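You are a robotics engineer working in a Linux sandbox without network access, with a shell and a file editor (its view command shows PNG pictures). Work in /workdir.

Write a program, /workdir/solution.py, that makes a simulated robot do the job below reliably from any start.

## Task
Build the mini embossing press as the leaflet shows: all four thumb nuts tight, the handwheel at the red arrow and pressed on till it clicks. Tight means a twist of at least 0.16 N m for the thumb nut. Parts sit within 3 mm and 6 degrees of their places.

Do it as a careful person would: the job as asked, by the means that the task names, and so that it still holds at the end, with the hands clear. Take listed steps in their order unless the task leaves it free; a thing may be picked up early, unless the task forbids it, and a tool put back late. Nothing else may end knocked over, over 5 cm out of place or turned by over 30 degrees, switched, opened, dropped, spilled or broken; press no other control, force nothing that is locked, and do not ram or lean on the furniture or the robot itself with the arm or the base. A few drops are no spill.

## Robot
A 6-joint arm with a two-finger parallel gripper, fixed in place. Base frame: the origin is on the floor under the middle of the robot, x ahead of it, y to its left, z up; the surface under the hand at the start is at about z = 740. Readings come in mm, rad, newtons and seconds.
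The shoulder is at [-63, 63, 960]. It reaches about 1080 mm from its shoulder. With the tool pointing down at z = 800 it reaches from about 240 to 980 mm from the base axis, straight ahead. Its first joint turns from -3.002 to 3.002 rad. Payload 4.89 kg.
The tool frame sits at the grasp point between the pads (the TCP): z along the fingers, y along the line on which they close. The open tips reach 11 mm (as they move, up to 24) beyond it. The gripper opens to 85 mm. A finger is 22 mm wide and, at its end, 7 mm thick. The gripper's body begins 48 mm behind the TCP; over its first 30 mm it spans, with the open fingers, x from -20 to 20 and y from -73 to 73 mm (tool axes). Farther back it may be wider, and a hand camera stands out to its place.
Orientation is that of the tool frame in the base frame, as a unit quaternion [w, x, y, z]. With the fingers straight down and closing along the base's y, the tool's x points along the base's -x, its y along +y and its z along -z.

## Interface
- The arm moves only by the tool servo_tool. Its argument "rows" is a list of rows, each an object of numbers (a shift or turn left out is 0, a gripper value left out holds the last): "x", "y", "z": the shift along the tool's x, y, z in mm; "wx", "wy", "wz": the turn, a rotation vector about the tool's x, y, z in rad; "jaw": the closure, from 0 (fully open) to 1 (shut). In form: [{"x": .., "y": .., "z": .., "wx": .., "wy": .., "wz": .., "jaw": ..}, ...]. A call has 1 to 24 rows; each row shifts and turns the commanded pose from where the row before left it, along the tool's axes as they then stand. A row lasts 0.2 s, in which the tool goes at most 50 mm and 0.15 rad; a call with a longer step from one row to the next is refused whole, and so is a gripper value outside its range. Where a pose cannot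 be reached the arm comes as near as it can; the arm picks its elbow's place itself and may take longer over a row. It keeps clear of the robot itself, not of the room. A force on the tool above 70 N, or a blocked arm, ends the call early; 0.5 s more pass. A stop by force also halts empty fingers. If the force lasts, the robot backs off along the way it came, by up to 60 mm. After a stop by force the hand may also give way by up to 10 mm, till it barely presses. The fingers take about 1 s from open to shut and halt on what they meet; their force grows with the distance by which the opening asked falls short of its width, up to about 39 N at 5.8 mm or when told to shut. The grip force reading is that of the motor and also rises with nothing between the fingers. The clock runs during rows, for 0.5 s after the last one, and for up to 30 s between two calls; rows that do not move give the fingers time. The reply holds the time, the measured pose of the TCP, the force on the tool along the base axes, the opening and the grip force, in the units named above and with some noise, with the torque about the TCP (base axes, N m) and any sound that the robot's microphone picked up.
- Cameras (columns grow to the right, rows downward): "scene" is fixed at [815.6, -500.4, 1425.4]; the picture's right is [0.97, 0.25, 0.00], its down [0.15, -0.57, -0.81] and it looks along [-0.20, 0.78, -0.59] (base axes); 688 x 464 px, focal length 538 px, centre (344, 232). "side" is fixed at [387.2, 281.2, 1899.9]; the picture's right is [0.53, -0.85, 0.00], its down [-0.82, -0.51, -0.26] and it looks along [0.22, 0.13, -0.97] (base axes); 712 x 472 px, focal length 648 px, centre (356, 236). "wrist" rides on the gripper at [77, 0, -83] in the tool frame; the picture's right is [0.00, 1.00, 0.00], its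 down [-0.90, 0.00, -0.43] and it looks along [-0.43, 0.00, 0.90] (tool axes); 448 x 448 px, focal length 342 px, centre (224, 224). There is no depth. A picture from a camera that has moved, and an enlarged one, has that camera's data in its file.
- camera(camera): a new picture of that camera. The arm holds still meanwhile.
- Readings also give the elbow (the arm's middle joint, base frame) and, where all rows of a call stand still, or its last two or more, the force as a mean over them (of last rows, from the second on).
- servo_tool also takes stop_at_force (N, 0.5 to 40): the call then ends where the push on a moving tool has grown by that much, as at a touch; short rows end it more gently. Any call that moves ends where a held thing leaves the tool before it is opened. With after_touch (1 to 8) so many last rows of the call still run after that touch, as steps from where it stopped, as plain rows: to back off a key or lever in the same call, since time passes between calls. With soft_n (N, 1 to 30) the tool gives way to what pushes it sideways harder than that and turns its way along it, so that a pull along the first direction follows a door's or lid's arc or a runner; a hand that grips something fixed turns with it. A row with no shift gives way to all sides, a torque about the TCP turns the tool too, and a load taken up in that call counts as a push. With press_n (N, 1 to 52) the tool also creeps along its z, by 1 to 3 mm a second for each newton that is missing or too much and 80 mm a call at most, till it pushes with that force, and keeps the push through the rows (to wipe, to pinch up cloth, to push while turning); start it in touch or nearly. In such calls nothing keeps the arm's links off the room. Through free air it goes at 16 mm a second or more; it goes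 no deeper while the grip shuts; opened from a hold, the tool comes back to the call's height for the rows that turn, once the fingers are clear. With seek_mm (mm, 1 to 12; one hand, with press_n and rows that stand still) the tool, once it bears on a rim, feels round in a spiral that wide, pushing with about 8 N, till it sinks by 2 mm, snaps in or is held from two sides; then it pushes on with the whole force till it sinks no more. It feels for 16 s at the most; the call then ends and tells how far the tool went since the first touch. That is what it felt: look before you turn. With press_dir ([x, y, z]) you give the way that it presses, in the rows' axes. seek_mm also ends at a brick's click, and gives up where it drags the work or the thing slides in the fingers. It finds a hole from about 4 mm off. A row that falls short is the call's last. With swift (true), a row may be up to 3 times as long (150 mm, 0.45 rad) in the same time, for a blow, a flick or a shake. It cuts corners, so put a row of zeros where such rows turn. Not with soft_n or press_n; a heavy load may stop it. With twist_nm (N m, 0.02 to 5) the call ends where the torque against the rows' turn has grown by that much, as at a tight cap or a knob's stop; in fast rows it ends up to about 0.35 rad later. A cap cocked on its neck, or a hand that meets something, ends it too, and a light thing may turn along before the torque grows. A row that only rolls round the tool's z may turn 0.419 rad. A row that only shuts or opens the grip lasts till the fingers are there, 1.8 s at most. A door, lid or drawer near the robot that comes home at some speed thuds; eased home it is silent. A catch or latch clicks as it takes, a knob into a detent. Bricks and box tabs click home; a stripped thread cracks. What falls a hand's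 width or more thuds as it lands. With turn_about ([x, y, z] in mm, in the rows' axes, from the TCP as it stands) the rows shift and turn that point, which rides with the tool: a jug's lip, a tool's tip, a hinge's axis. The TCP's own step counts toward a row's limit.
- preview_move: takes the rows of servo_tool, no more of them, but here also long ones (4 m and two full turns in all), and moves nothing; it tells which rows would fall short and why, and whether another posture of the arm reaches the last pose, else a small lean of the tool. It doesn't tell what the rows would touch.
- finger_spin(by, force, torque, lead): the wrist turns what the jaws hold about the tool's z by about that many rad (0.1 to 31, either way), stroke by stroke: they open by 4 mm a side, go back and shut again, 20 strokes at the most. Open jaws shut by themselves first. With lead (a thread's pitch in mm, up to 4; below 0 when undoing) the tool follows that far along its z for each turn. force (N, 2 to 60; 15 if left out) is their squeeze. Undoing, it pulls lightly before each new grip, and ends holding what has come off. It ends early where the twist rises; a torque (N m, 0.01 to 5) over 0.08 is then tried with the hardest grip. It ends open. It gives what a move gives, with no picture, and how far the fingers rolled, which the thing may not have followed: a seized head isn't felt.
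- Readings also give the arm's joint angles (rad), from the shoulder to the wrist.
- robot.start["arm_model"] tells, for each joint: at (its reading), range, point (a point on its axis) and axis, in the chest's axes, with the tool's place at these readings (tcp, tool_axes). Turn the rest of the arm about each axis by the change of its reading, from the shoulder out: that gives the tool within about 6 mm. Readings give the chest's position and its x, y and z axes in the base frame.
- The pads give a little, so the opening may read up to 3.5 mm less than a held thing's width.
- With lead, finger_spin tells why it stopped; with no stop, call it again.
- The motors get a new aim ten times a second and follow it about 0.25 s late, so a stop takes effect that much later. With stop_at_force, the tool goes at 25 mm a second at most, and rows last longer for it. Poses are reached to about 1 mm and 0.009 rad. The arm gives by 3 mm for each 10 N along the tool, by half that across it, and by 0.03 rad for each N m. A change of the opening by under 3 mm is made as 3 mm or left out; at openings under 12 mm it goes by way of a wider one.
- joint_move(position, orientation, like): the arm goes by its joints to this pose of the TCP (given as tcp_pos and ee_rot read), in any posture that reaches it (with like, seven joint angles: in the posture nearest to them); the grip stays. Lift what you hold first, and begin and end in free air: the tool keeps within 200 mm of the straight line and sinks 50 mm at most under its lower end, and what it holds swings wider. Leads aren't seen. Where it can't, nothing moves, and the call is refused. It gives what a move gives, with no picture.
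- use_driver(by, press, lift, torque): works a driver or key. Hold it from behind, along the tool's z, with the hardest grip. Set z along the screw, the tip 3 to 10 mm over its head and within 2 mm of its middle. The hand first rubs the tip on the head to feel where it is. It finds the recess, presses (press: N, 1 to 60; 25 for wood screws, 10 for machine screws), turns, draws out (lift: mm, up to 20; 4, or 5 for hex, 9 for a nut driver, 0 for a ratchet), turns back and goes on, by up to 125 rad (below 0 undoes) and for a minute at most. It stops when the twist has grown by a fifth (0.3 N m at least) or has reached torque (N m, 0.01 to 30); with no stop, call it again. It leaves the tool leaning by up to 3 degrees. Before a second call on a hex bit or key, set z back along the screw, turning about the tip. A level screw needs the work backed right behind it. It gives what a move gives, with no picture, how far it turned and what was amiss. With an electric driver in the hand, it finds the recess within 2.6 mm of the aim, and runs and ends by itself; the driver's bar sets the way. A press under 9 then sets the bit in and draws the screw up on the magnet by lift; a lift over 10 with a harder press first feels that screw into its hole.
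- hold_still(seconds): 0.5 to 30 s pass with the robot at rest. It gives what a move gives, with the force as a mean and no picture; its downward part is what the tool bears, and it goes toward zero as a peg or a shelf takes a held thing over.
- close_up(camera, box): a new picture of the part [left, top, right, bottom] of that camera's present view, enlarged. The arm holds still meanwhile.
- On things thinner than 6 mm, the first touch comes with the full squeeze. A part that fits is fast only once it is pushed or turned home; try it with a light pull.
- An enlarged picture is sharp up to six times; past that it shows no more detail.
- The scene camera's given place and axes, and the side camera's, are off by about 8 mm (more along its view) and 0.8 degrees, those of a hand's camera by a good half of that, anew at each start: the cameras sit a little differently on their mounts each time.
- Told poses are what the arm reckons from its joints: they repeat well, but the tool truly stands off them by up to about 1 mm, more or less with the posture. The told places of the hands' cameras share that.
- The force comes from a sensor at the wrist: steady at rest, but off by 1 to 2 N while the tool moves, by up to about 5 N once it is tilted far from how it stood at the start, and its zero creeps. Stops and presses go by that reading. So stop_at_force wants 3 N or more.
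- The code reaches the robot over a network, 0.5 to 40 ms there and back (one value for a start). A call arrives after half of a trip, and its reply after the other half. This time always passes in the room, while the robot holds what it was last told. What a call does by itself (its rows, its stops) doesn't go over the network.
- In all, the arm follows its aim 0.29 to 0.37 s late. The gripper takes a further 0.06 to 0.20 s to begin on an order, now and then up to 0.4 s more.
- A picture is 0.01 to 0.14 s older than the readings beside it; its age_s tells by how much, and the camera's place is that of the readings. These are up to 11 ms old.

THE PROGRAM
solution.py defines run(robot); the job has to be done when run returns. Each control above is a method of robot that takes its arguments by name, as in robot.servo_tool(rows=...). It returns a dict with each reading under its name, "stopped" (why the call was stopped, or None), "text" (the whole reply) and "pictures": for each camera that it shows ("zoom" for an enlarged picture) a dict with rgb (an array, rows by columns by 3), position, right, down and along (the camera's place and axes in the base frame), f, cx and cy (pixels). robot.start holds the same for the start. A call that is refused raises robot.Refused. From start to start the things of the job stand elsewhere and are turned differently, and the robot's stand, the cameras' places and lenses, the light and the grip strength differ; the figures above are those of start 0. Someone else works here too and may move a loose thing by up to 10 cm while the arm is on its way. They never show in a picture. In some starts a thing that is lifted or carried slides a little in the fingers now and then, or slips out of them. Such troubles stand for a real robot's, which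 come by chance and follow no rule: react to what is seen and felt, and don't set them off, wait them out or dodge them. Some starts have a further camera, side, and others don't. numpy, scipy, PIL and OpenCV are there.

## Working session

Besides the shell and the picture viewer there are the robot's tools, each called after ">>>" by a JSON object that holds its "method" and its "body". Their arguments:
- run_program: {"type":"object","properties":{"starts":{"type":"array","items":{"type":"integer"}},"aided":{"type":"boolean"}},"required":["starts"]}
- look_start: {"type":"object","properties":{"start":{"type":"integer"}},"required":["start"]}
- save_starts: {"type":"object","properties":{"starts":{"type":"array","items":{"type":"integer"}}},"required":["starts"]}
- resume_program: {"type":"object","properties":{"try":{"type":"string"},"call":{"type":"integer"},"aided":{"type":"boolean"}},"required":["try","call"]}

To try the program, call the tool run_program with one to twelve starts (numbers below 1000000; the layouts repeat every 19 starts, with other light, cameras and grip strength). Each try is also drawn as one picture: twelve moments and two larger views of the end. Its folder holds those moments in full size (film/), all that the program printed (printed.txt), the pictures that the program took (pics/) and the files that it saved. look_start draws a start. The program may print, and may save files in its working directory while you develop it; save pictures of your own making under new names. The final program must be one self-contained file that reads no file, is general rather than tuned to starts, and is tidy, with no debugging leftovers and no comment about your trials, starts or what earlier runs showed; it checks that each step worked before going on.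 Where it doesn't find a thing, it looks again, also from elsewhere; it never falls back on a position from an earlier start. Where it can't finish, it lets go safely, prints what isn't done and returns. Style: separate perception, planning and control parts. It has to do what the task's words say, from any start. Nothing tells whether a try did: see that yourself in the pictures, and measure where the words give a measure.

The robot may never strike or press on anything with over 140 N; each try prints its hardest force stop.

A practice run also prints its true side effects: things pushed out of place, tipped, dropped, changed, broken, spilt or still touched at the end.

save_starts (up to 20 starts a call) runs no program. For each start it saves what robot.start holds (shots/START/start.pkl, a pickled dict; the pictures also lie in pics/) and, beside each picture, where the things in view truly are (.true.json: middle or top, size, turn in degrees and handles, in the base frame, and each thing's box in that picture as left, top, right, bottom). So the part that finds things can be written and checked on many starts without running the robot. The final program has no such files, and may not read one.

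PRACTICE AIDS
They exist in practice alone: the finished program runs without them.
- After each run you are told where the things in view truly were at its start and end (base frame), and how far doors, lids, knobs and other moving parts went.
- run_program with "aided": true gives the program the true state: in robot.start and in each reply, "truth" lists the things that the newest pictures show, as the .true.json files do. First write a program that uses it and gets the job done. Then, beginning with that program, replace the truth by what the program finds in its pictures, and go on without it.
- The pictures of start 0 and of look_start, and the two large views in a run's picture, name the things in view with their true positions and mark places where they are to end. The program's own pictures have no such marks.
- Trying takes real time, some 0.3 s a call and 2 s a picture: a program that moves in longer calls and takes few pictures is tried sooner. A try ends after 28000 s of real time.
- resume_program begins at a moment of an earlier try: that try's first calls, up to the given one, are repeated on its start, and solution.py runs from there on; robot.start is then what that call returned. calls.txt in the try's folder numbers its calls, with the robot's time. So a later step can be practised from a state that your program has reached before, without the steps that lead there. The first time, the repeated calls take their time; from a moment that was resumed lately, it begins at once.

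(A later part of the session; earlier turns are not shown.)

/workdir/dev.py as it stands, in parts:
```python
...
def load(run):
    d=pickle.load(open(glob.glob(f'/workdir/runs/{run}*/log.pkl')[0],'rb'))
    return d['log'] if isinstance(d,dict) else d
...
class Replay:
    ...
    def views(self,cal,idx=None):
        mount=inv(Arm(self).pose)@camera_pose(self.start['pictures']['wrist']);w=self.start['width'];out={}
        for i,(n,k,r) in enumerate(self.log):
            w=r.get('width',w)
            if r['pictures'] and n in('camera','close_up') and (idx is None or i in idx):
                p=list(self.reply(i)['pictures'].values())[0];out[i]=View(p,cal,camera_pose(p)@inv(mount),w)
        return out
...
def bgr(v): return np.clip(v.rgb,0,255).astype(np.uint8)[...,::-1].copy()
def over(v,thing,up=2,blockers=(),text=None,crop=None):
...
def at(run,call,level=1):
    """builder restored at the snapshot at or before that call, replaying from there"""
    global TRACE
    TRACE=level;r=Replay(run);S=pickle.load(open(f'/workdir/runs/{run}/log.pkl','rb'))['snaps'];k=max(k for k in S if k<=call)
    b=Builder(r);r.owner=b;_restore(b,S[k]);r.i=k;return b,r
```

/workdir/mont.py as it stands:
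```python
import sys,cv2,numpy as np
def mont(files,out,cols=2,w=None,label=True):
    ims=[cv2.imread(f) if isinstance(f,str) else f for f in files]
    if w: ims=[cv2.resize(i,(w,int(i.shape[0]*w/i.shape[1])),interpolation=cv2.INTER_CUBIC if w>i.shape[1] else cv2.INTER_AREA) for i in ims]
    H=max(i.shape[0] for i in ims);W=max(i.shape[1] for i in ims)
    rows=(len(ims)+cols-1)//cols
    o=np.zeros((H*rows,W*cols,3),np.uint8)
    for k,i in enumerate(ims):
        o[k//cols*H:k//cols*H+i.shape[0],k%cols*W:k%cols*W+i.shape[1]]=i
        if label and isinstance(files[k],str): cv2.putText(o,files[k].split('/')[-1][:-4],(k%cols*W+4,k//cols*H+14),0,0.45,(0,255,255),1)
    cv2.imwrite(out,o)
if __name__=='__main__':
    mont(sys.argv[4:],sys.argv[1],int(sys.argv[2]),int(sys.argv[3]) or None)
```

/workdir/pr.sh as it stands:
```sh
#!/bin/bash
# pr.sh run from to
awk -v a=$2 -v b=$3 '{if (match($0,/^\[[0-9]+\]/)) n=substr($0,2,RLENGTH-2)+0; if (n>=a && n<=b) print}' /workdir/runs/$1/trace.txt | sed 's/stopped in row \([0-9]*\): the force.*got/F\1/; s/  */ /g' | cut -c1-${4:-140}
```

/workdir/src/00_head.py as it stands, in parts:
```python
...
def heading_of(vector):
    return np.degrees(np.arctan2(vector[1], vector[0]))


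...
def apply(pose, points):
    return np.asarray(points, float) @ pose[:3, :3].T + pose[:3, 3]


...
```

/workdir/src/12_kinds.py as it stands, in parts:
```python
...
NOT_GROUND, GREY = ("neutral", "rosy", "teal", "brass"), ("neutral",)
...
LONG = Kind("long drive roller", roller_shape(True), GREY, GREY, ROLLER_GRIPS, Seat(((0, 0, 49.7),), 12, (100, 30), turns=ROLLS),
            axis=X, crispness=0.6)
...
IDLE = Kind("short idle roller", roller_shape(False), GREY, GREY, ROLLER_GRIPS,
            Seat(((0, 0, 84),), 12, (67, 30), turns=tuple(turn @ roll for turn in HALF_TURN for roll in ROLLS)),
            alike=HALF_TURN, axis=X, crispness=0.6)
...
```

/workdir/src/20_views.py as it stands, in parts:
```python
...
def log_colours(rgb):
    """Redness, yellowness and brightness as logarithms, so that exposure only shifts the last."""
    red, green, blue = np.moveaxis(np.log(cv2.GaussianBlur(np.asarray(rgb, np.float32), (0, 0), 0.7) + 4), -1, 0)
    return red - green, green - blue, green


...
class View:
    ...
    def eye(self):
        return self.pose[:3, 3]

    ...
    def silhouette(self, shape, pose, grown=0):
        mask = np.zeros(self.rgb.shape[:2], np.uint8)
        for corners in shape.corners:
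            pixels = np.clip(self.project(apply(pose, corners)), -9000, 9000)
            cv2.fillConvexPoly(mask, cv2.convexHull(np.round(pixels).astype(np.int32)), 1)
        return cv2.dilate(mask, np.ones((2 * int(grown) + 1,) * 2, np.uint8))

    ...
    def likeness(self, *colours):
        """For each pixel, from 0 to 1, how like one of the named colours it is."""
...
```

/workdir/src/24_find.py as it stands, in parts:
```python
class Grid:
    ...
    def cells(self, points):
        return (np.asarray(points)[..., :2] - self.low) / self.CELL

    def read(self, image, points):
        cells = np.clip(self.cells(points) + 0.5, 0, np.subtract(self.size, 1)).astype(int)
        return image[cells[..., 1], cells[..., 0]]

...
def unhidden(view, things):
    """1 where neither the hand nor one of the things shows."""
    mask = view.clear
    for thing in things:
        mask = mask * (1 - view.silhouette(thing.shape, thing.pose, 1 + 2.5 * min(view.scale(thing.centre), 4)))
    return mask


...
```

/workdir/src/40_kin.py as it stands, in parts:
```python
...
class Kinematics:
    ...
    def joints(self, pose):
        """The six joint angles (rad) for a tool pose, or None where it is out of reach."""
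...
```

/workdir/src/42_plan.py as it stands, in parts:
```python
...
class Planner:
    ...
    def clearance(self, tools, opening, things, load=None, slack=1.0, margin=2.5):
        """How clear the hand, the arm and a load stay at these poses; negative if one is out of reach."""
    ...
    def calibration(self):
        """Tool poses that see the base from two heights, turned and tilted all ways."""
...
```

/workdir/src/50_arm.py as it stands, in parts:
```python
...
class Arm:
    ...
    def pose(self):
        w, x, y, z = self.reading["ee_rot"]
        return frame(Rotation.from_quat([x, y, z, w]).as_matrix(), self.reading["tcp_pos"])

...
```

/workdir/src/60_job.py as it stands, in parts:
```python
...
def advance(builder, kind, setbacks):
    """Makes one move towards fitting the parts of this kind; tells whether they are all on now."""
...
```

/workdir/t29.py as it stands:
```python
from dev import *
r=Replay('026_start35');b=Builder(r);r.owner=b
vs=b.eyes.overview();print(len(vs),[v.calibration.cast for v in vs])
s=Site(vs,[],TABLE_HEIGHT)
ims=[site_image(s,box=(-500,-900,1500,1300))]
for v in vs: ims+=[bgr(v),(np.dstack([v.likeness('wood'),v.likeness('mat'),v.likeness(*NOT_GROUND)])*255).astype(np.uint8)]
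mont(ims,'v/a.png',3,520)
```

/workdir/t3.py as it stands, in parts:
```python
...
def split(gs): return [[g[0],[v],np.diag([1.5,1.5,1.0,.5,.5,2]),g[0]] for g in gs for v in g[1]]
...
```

View /workdir/v/a.png

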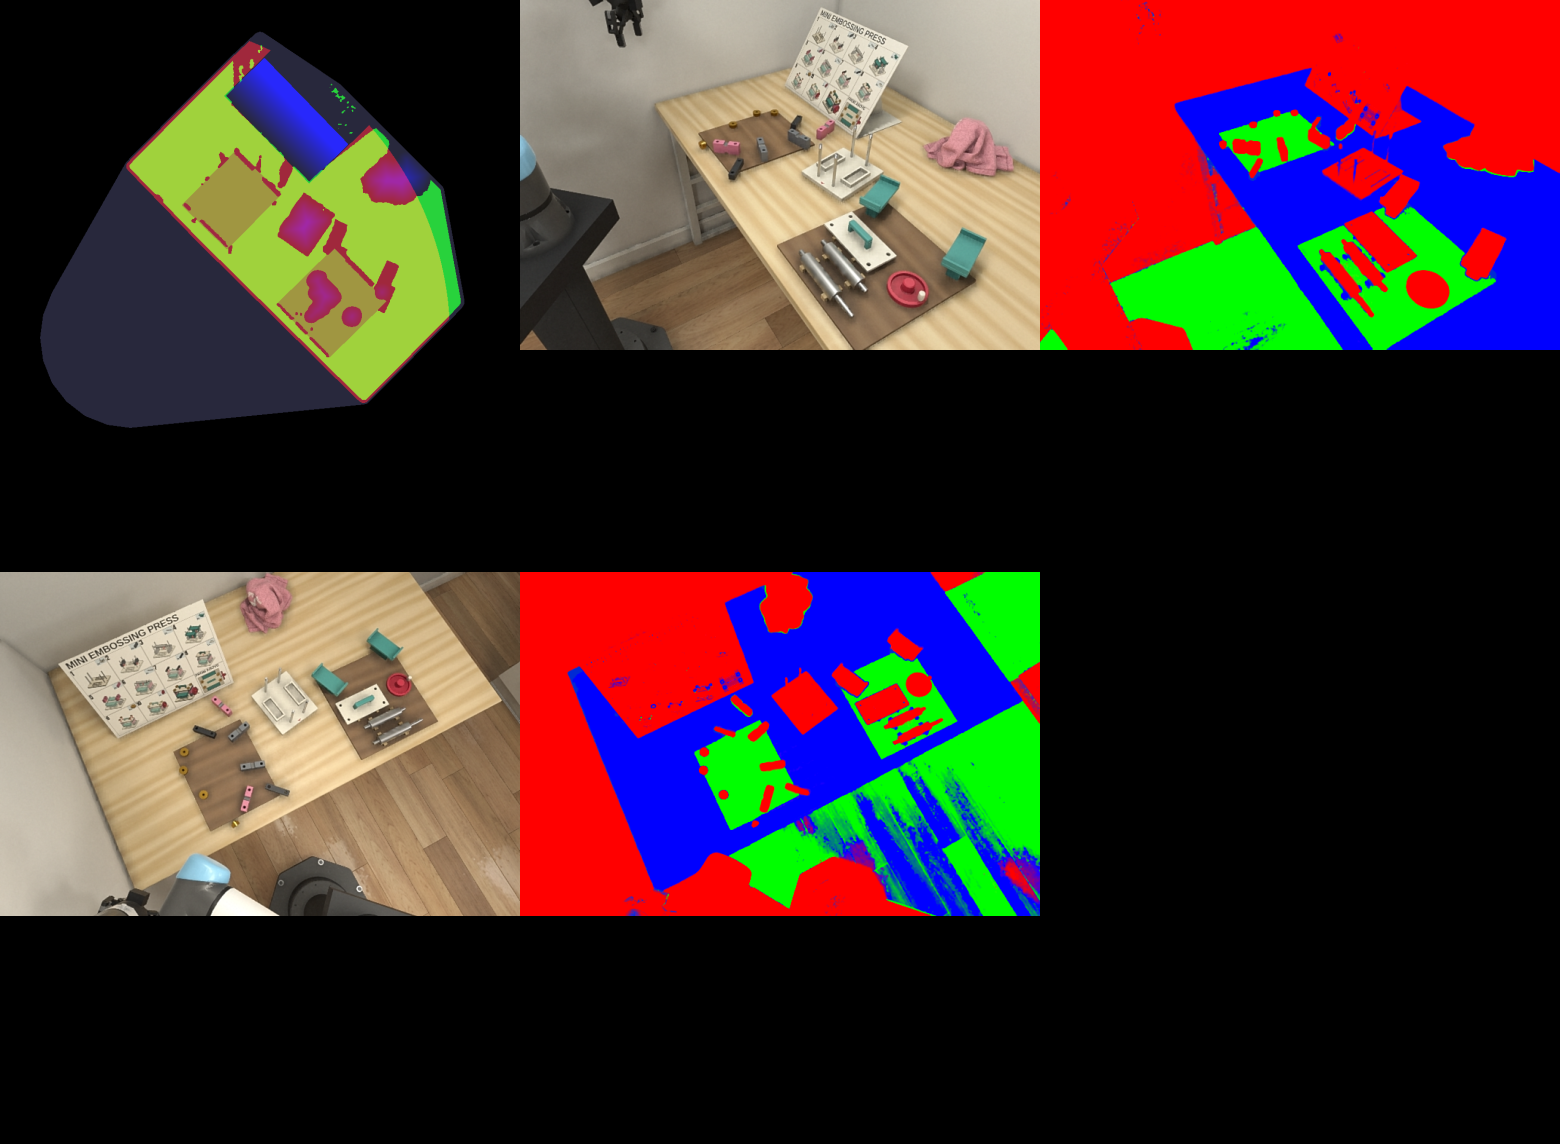

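```bash
cd /workdir && cat >> t29.py <<'E'
b.world.site=s;P=b.planner;print(b.arm.aim[:3,3],P.kinematics.joints(b.arm.aim),P.clearance([b.arm.aim],85,[],None,0),s.grid.read(s.indoors,b.arm.aim[:3,3]))
for d in sorted(glob.glob('shots/*'),key=lambda d:int(d.split('/')[1])):
    st=pickle.load(open(d+'/start.pkl','rb'));print(d.split('/')[1],np.round(st['tcp_pos']),end='; ')
E
python t29.py; ./pr.sh 026_start36 100 232 150
```

```text
2 [array([-0.03,  0.01], dtype=float32), array([-0.01,  0.04], dtype=float32)]
[  14.1  560.1 1017.6] [1.41 0.17 1.71 1.88 1.57 1.41] -7.5 86.28218
0 [ 174.  517. 1075.]; 1 [ 299.  450. 1067.]; 2 [477. 249. 998.]; 3 [   8.  505. 1064.]; 4 [ 520.  208. 1005.]; 5 [ 398.  341. 1015.]; 6 [ 198.  463. 1053.]; 7 [ 147.  476. 1024.]; 8 [ 336.  432. 1072.]; 9 [  30.  546. 1006.]; 10 [ 628.  129. 1005.]; 11 [ 334.  431. 1049.]; 12 [ 501.  390. 1048.]; 13 [ 471.  221. 1056.]; 14 [ 467.  208. 1079.]; 15 [314. 448. 984.]; 16 [461. 250. 996.]; 17 [ 336.  382. 1002.]; 18 [ 525.  195. 1006.]; [102] foot bearing [439. 385. 764.] [ 0. -0. 1.] tilt 0 w 17.75 36 cost 1.8 fit [-66. 0. 33.]
[105] recheck [ 0.2 0.2 0.1 0.1 -0.1 -0.2] 0.02
Setback: the foot bearing is not where it was.
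[113] sought; missing []
[113] SNAP
[117] foot bearing [455. 463. 764.] [ 0.01 -0. 1. ] tilt 0 w 17.75 36 cost 1.9 fit [-66. 0. 33.]
[120] recheck [-0. 0.1 0.8 -0.1 -0.1 -0. ] 0.89
[122] recheck [-0.2 -0.4 0.3 -0.3 -0. 0.1] 0.93
[123] width 17.8 of 17.75
[126] hold [ 0.65 0.23 -0.69 0.17 0.19 -0.1 ] 0.91
[128] hold [ 0.03 -0.01 -0.11 0.16 0.15 0.04] 0.93
[128] base [ 0.05 -0.28 -0.23 0.01 0.01 0.03] 0.86
[131] hold [ 0. 0. -0. -0.03 0.02 -0.01] 0.94
[131] base [-0.19 0.03 -0.02 0.03 -0. 0. ] 0.85
[134] stop: F6 [758.9 434.9 802.2] [0. 0.2 0.9] 17.8
[134] slide short 3.9 force [0. 0.2 0.9] off [ 0.7 -0.1 3.9 -0. 0.1 0.1]
[135] stop: stopped in row 2: it sank and bears again, or is held from two sides; the commanded pose is now the measured one [758.1 434.2 802.1] [-1.1
[136] stop: F5 [758.1 434.2 802.1] [-0.1 0.4 0.9] 17.8
[136] slide short 3.8 force [-0.1 0.4 0.9] off [-0. -0. 3.8 -0.1 0.1 -0. ]
[137] stop: stopped in row 2: it sank and bears again, or is held from two sides; the commanded pose is now the measured one [758.6 435.8 801.8] [ 0.8
[138] stop: F4 [758.5 435.8 801.8] [-0.5 0.2 0.5] 17.8
[138] slide short 3.5 force [-0.5 0.2 0.5] off [-0.1 -0. 3.5 0. 0. 0. ]
[139] stop: stopped in row 2: it sank and bears again, or is held from two sides; the commanded pose is now the measured one [758.3 433.9 802.2] [-1. 
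[140] stop: F5 [758.3 433.9 802.2] [0.4 0.8 1. ] 17.8
[140] slide short 3.9 force [0.4 0.8 1. ] off [-0. -0. 3.9 0. 0. 0. ]
[142] stop: F5 [758.6 435.9 801.9] [-2.2 -2.9 1.8] 17.8
[142] slide short 3.6 force [-2.2 -2.9 1.8] off [-0.8 0.6 3.6 0. 0. 0. ]
Setback: the foot bearing does not go on.
[152] hold [-0.07 0.02 6.35 -0.29 -0.27 0.05] 0.93
[155] hold [-0.57 0.02 3.9 -0.04 -0.83 0.02] 0.91
[157] stop: F10 [592.6 247.7 792.8] [0.2 0.3 1.2] 17.8
[160] SNAP
[165] foot bearing [593. 248. 756.] [0. 0. 1.] tilt 0 w 17.75 36 cost 1.8 fit [-66. 0. 33.]
[168] recheck [-0.2 0. 0.4 -0.1 0.2 -0. ] 0.88
[170] recheck [ 0.1 0.1 -0.4 -0.1 -0.4 -0.1] 0.89
[171] width 17.8 of 17.75
[174] hold [0.8 0.17 0.22 0.51 0.14 0.04] 0.92
[177] hold [ 0.02 -0. -0.05 0.1 -0. 0. ] 0.91
[177] base [ 0.09 -0.06 -0.14 0.01 0.03 -0.02] 0.84
[180] hold [-0.02 0. 0.04 -0.02 0.13 -0.02] 0.9
[180] base [-0.17 -0.03 0.04 -0.01 0. 0.01] 0.85
[181] stop: F22 [759.1 435.1 891.4] [-0.1 0. 0.9] 17.8
[181] slide short 92.3 force [-0.1 0. 0.9] off [ 0.8 0.2 92.3 0.3 -0.1 0. ]
[183] stop: F12 [758.1 433.9 799. ] [-1.1 -0.3 6.5] 17.8
[183] slide short -0.1 force [-1.1 -0.3 6.5] off [-0.3 0.1 -0.1 0.1 0.1 0. ]
[187] sits [ 0.6 0.5 0. -0.4 -0. 0.1] 0.88 base [-0.2 0.1 0.1 -0.1]
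[187] == foot bearing done at 360.1
[187] SNAP
Setback: the long drive roller is not where it was.
[228] sought; missing ['long drive roller']
[228] SNAP
Setback: no long drive roller is in sight.
```

```bash
cd /workdir && cat > t30.py <<'E'
from dev import *
import dev
b,r=at('026_start36',187,2);w=b.world
th=[t for t in w.loose if t.kind is LONG][0];print(th.centre,th.pose[:3,0]);r.upto=195
try: advance(b,LONG,0)
except (End,Setback) as e: print(e,r.i)
vs=r.views(b.eyes.calibration,range(187,200));print(list(vs))
ims=[]
for v in list(vs.values())[:3]: ims+=[over(v,th,2),(np.dstack([v.likeness('wood'),v.likeness('mat'),v.likeness(*GREY)])*255).astype(np.uint8)]
mont(ims,'v/a.png',4,440)
E
python t30.py | cut -c1-150
```

```text
[738.9   10.06 762.04] [ 0.71 -0.71 -0.  ]
  confirm short idle roller [-0.5  0.   0.1  0.   0.  -0. ] 1.06
  guess short idle roller [721.  18. 747.] [0.02 0.   1.  ] 0.51 7 7212 861 104
  guess bearing cap [739.  10. 756.] [0.97 0.07 0.23] 0.59 163 3059 2 285
  guess bearing cap [739.  10. 756.] [ 0.97 -0.07 -0.24] 0.59 167 3069 2 289
  guess bearing cap [710.  40. 756.] [-0.21  0.1   0.97] 0.41 65 3012 140 175
  guess bearing cap [708.  42. 758.] [-0.25 -0.07 -0.97] 0.4 64 2968 181 168
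  guess foot bearing [703.  46. 756.] [-0.26  0.12  0.96] 0.36 40 3046 383 82
  guess foot bearing [710.  39. 754.] [-0.26 -0.14 -0.96] 0.44 85 3250 136 89
  guess foot bearing [693.  48. 781.] [-0.23  0.97  0.06] 0.12 -98 1080 1791 -198
  guess foot bearing [696.  47. 776.] [ 0.29  0.96 -0.02] 0.29 -3 1468 1035 -26
  guess foot bearing [732.   4. 749.] [0.96 0.08 0.25] 0.39 57 4280 1415 75
  guess foot bearing [732.   4. 750.] [ 0.96 -0.08 -0.25] 0.36 37 4237 1410 69
  guess foot bearing [704.  51. 773.] [-0.26  0.96 -0.11] 0.38 28 1878 446 37
  guess foot bearing [704.  51. 774.] [0.26 0.96 0.11] 0.46 67 1852 477 66
  guess bearing cap [706.  41. 749.] [-0.25 -0.06  0.97] 0.43 48 2997 121 137
  guess bearing cap [704.  42. 747.] [ 0.97 -0.05  0.25] 0.41 43 2997 125 107
  guess bearing cap [705.  42. 747.] [ 0.97  0.04 -0.25] 0.4 40 2997 137 114
  guess bearing cap [704.  44. 753.] [-0.26  0.05 -0.96] 0.39 42 2892 198 142
  guess foot bearing [702.  47. 755.] [-0.24  0.08  0.97] 0.35 31 3075 416 77
  guess foot bearing [703.  45. 754.] [-0.25 -0.06 -0.97] 0.42 72 3084 322 110
  guess foot bearing [778. -37. 779.] [-0.32  0.95  0.04] 0.21 -39 610 1741 -154
  guess foot bearing [781. -34. 782.] [ 0.22  0.96 -0.18] 0.22 -40 859 1654 -138
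  guess foot bearing [769. -29. 760.] [-0.27 -0.12  0.96] 0.27 -18 2238 1156 -19
  guess foot bearing [771. -31. 758.] [-0.27  0.07 -0.96] 0.28 -14 2205 1118 -14
  guess bearing cap [769. -35. 754.] [ 0.11 -0.1   0.99] 0.26 -23 2089 1691 -75
  guess bearing cap [770. -29. 749.] [ 0.96 -0.12  0.25] 0.31 3 2368 787 22
  guess bearing cap [767. -37. 756.] [ 0.94  0.12 -0.31] 0.32 7 1190 1906 -98
  guess bearing cap [771. -32. 757.] [-0.26  0.06 -0.96] 0.3 1 2098 982 7
the long drive roller is not where it was 192
[189, 191, 193, 195, 197, 199]
```

View /workdir/v/a.png

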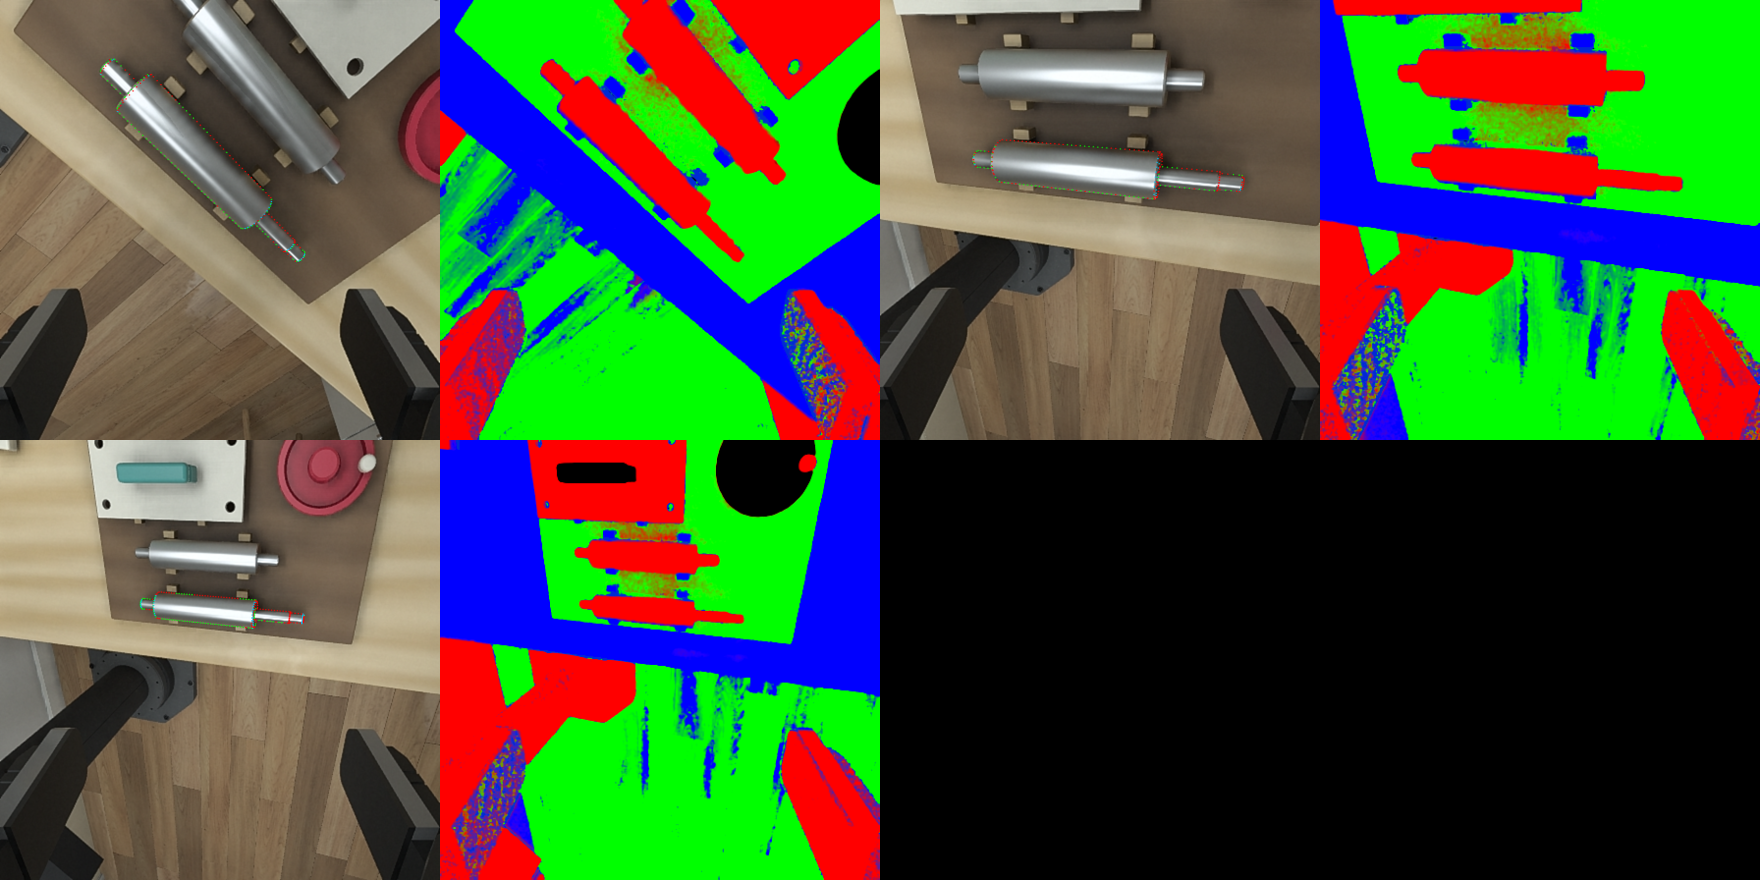

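```bash
cd /workdir && cat > t31.py <<'E'
from dev import *
import dev
# colour statistics of ground and of neutral parts over many runs
rows=[]
for run in sorted(glob.glob('runs/02[456]*')):
    run=run[5:]
    try: S=pickle.load(open(f'runs/{run}/log.pkl','rb'))['snaps'];k0=min(S)
    except Exception: continue
    b,r=at(run,k0,0);w=b.world;vs=list(r.views(b.eyes.calibration,range(k0)).values());vs=[v for v in vs if v.focal<400 and v.eye[2]>1150]
    acc={}
    for v in vs:
        red,yel,li=log_colours(v.rgb);red=red-v.calibration.cast[0];yel=yel-v.calibration.cast[1]
        free=unhidden(v,w.things)>0
        g=np.dstack(np.mgrid[:448,:448][::-1]);d=np.dstack([(g-v.centre)/v.focal,np.ones((448,448))])@v.pose[:3,:3].T;p=v.eye+d*((748-v.eye[2])/d[...,2:])
        mat=w.site.grid.read(cv2.erode(((w.site.heights==w.site.level+8)*1).astype(np.uint8),np.ones((9,9),np.uint8)),p)>0
        m=mat&free&(li<np.median(li[mat&free])-.15) if (mat&free).any() else mat&free
        acc.setdefault('shade',[]).append(np.c_[red[m],yel[m]])
        for t in w.things:
            n={'foot bearing':'foot','bearing cap':'cap','long drive roller':'roll','base':'base'}.get(t.kind.name)
            if n:
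                m=cv2.erode(v.silhouette(t.shape,t.pose),np.ones((5,5),np.uint8))*v.clear>0;acc.setdefault(n,[]).append(np.c_[red[m],yel[m]])
    s=''
    for n,q in (('shade',10),('foot',90),('cap',90),('roll',85),('base',90)):
        a=np.concatenate(acc[n]);s+=f" {n} r{np.percentile(a[:,0],q):5.2f} y{np.percentile(a[:,1],q):5.2f} s{np.percentile(a.sum(1),q):5.2f}"
    print(run[9:],s)
E
python t31.py
```

```text
22  shade r 0.20 y 0.19 s 0.40 foot r 0.10 y 0.07 s 0.17 cap r 0.12 y 0.07 s 0.20 roll r 0.08 y 0.07 s 0.16 base r 0.07 y 0.09 s 0.16
23  shade r 0.19 y 0.19 s 0.38 foot r 0.09 y 0.06 s 0.14 cap r 0.09 y 0.08 s 0.17 roll r 0.09 y 0.08 s 0.16 base r 0.07 y 0.10 s 0.17
19  shade r 0.20 y 0.19 s 0.40 foot r 0.09 y 0.05 s 0.13 cap r 0.12 y 0.08 s 0.20 roll r 0.07 y 0.08 s 0.15 base r 0.07 y 0.11 s 0.17
24  shade r 0.20 y 0.18 s 0.40 foot r 0.08 y 0.04 s 0.11 cap r 0.12 y 0.06 s 0.18 roll r 0.08 y 0.07 s 0.15 base r 0.08 y 0.10 s 0.17
28  shade r 0.20 y 0.18 s 0.40 foot r 0.09 y 0.07 s 0.15 cap r 0.15 y 0.09 s 0.23 roll r 0.09 y 0.09 s 0.18 base r 0.08 y 0.11 s 0.19
29  shade r 0.20 y 0.19 s 0.38 foot r 0.08 y 0.08 s 0.17 cap r 0.13 y 0.13 s 0.26 roll r 0.09 y 0.10 s 0.18 base r 0.07 y 0.11 s 0.18
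32  shade r 0.21 y 0.20 s 0.42 foot r 0.08 y 0.05 s 0.13 cap r 0.13 y 0.09 s 0.22 roll r 0.10 y 0.11 s 0.21 base r 0.08 y 0.13 s 0.21
37  shade r 0.19 y 0.19 s 0.39 foot r 0.08 y 0.06 s 0.14 cap r 0.12 y 0.10 s 0.21 roll r 0.08 y 0.09 s 0.17 base r 0.08 y 0.12 s 0.20
20  shade r 0.21 y 0.21 s 0.42 foot r 0.08 y 0.07 s 0.15 cap r 0.12 y 0.08 s 0.20 roll r 0.08 y 0.10 s 0.18 base r 0.08 y 0.13 s 0.20
25  shade r 0.20 y 0.19 s 0.40 foot r 0.09 y 0.05 s 0.14 cap r 0.12 y 0.13 s 0.25 roll r 0.09 y 0.08 s 0.17 base r 0.08 y 0.11 s 0.19
26  shade r 0.20 y 0.18 s 0.38 foot r 0.11 y 0.11 s 0.22 cap r 0.15 y 0.15 s 0.30 roll r 0.09 y 0.10 s 0.18 base r 0.08 y 0.12 s 0.20
27  shade r 0.20 y 0.18 s 0.37 foot r 0.10 y 0.09 s 0.20 cap r 0.12 y 0.11 s 0.23 roll r 0.08 y 0.08 s 0.16 base r 0.07 y 0.11 s 0.18
30  shade r 0.20 y 0.19 s 0.39 foot r 0.08 y 0.09 s 0.17 cap r 0.15 y 0.16 s 0.31 roll r 0.09 y 0.11 s 0.20 base r 0.08 y 0.12 s 0.20
31  shade r 0.20 y 0.20 s 0.41 foot r 0.10 y 0.07 s 0.18 cap r 0.13 y 0.13 s 0.25 roll r 0.09 y 0.10 s 0.19 base r 0.07 y 0.10 s 0.17
33  shade r 0.20 y 0.19 s 0.39 foot r 0.10 y 0.07 s 0.16 cap r 0.13 y 0.14 s 0.27 roll r 0.08 y 0.08 s 0.16 base r 0.07 y 0.10 s 0.17
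34  shade r 0.19 y 0.17 s 0.38 foot r 0.11 y 0.07 s 0.17 cap r 0.12 y 0.14 s 0.26 roll r 0.08 y 0.07 s 0.14 base r 0.08 y 0.11 s 0.18
36  shade r 0.20 y 0.19 s 0.39 foot r 0.10 y 0.09 s 0.18 cap r 0.12 y 0.12 s 0.24 roll r 0.08 y 0.08 s 0.16 base r 0.07 y 0.12 s 0.18
```

```bash
cd /workdir && cat > t32.py <<'E'
from dev import *
import dev
ims=[]
for run,call,up in (('026_start36',187,192),('026_start26',125,131)):
    b,r=at(run,call,2);w=b.world;r.upto=up
    og=dev.guesses
    def g(kinds,grid,cover,blob,ground):
        o=og(kinds,grid,cover,blob,ground)
        if IDLE in kinds and o:
            print('G',[(np.round(t.centre),round(heading_of(t.pose[:,0]))) for t in o])
            im=np.dstack([cover*255,blob*120,cover*255]).astype(np.uint8)
            for c in o[0].shape.corners: cv2.polylines(im,[cv2.convexHull(np.round(grid.cells(apply(o[0].pose,c))).astype(np.int32))],True,(255,255,0),1)
            ims.append(cv2.resize(im,None,fx=3,fy=3,interpolation=0))
        return o
    dev.guesses=g
    try: advance(b,LONG,0)
    except (End,Setback) as e: print(e,r.i)
    dev.guesses=og
    ims+=[bgr(v) for v in r.views(b.eyes.calibration,range(up-6,up)).values()][:2]
mont(ims,'v/a.png',3,400)
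E
python t32.py | grep -v "bearing" | cut -c1-150
```

```text
  confirm short idle roller [-0.5  0.   0.1  0.   0.  -0. ] 1.06
G [(array([727.,  20., 758.]), 134)]
  guess short idle roller [721.  18. 747.] [0.02 0.   1.  ] 0.51 7 7212 861 104
the long drive roller is not where it was 192
  confirm short idle roller [-0.1  0.5 -0.1 -0.  -0.   0.2] 1.11
G [(array([732.,  92., 758.]), 138)]
  guess short idle roller [728.  90. 748.] [0.01 0.   1.  ] 0.61 49 7427 554 175
  shaft [0.96, 0.24, 0.97, 1.0]
  confirm handwheel [ -0.7   1.7   0.6  -0.2  -0.1 -94.3] 0.76
  confirm short idle roller [-0.1 -0.4 -0.1 -0.  -0.   0.2] 0.81
  confirm long drive roller [-1.1 -4.6  0.1  0.  -0.  -0.2] 0.48
  guess handle plate [793. 216. 776.] [-0.    0.01  1.  ] 0.93 884 21923 409 1728
handle plate [738.  76. 748.] [-0.01  0.    1.  ] tilt 0 w 15.6 34 cost 10.6 put [592. 304. 739.]
end 131
```

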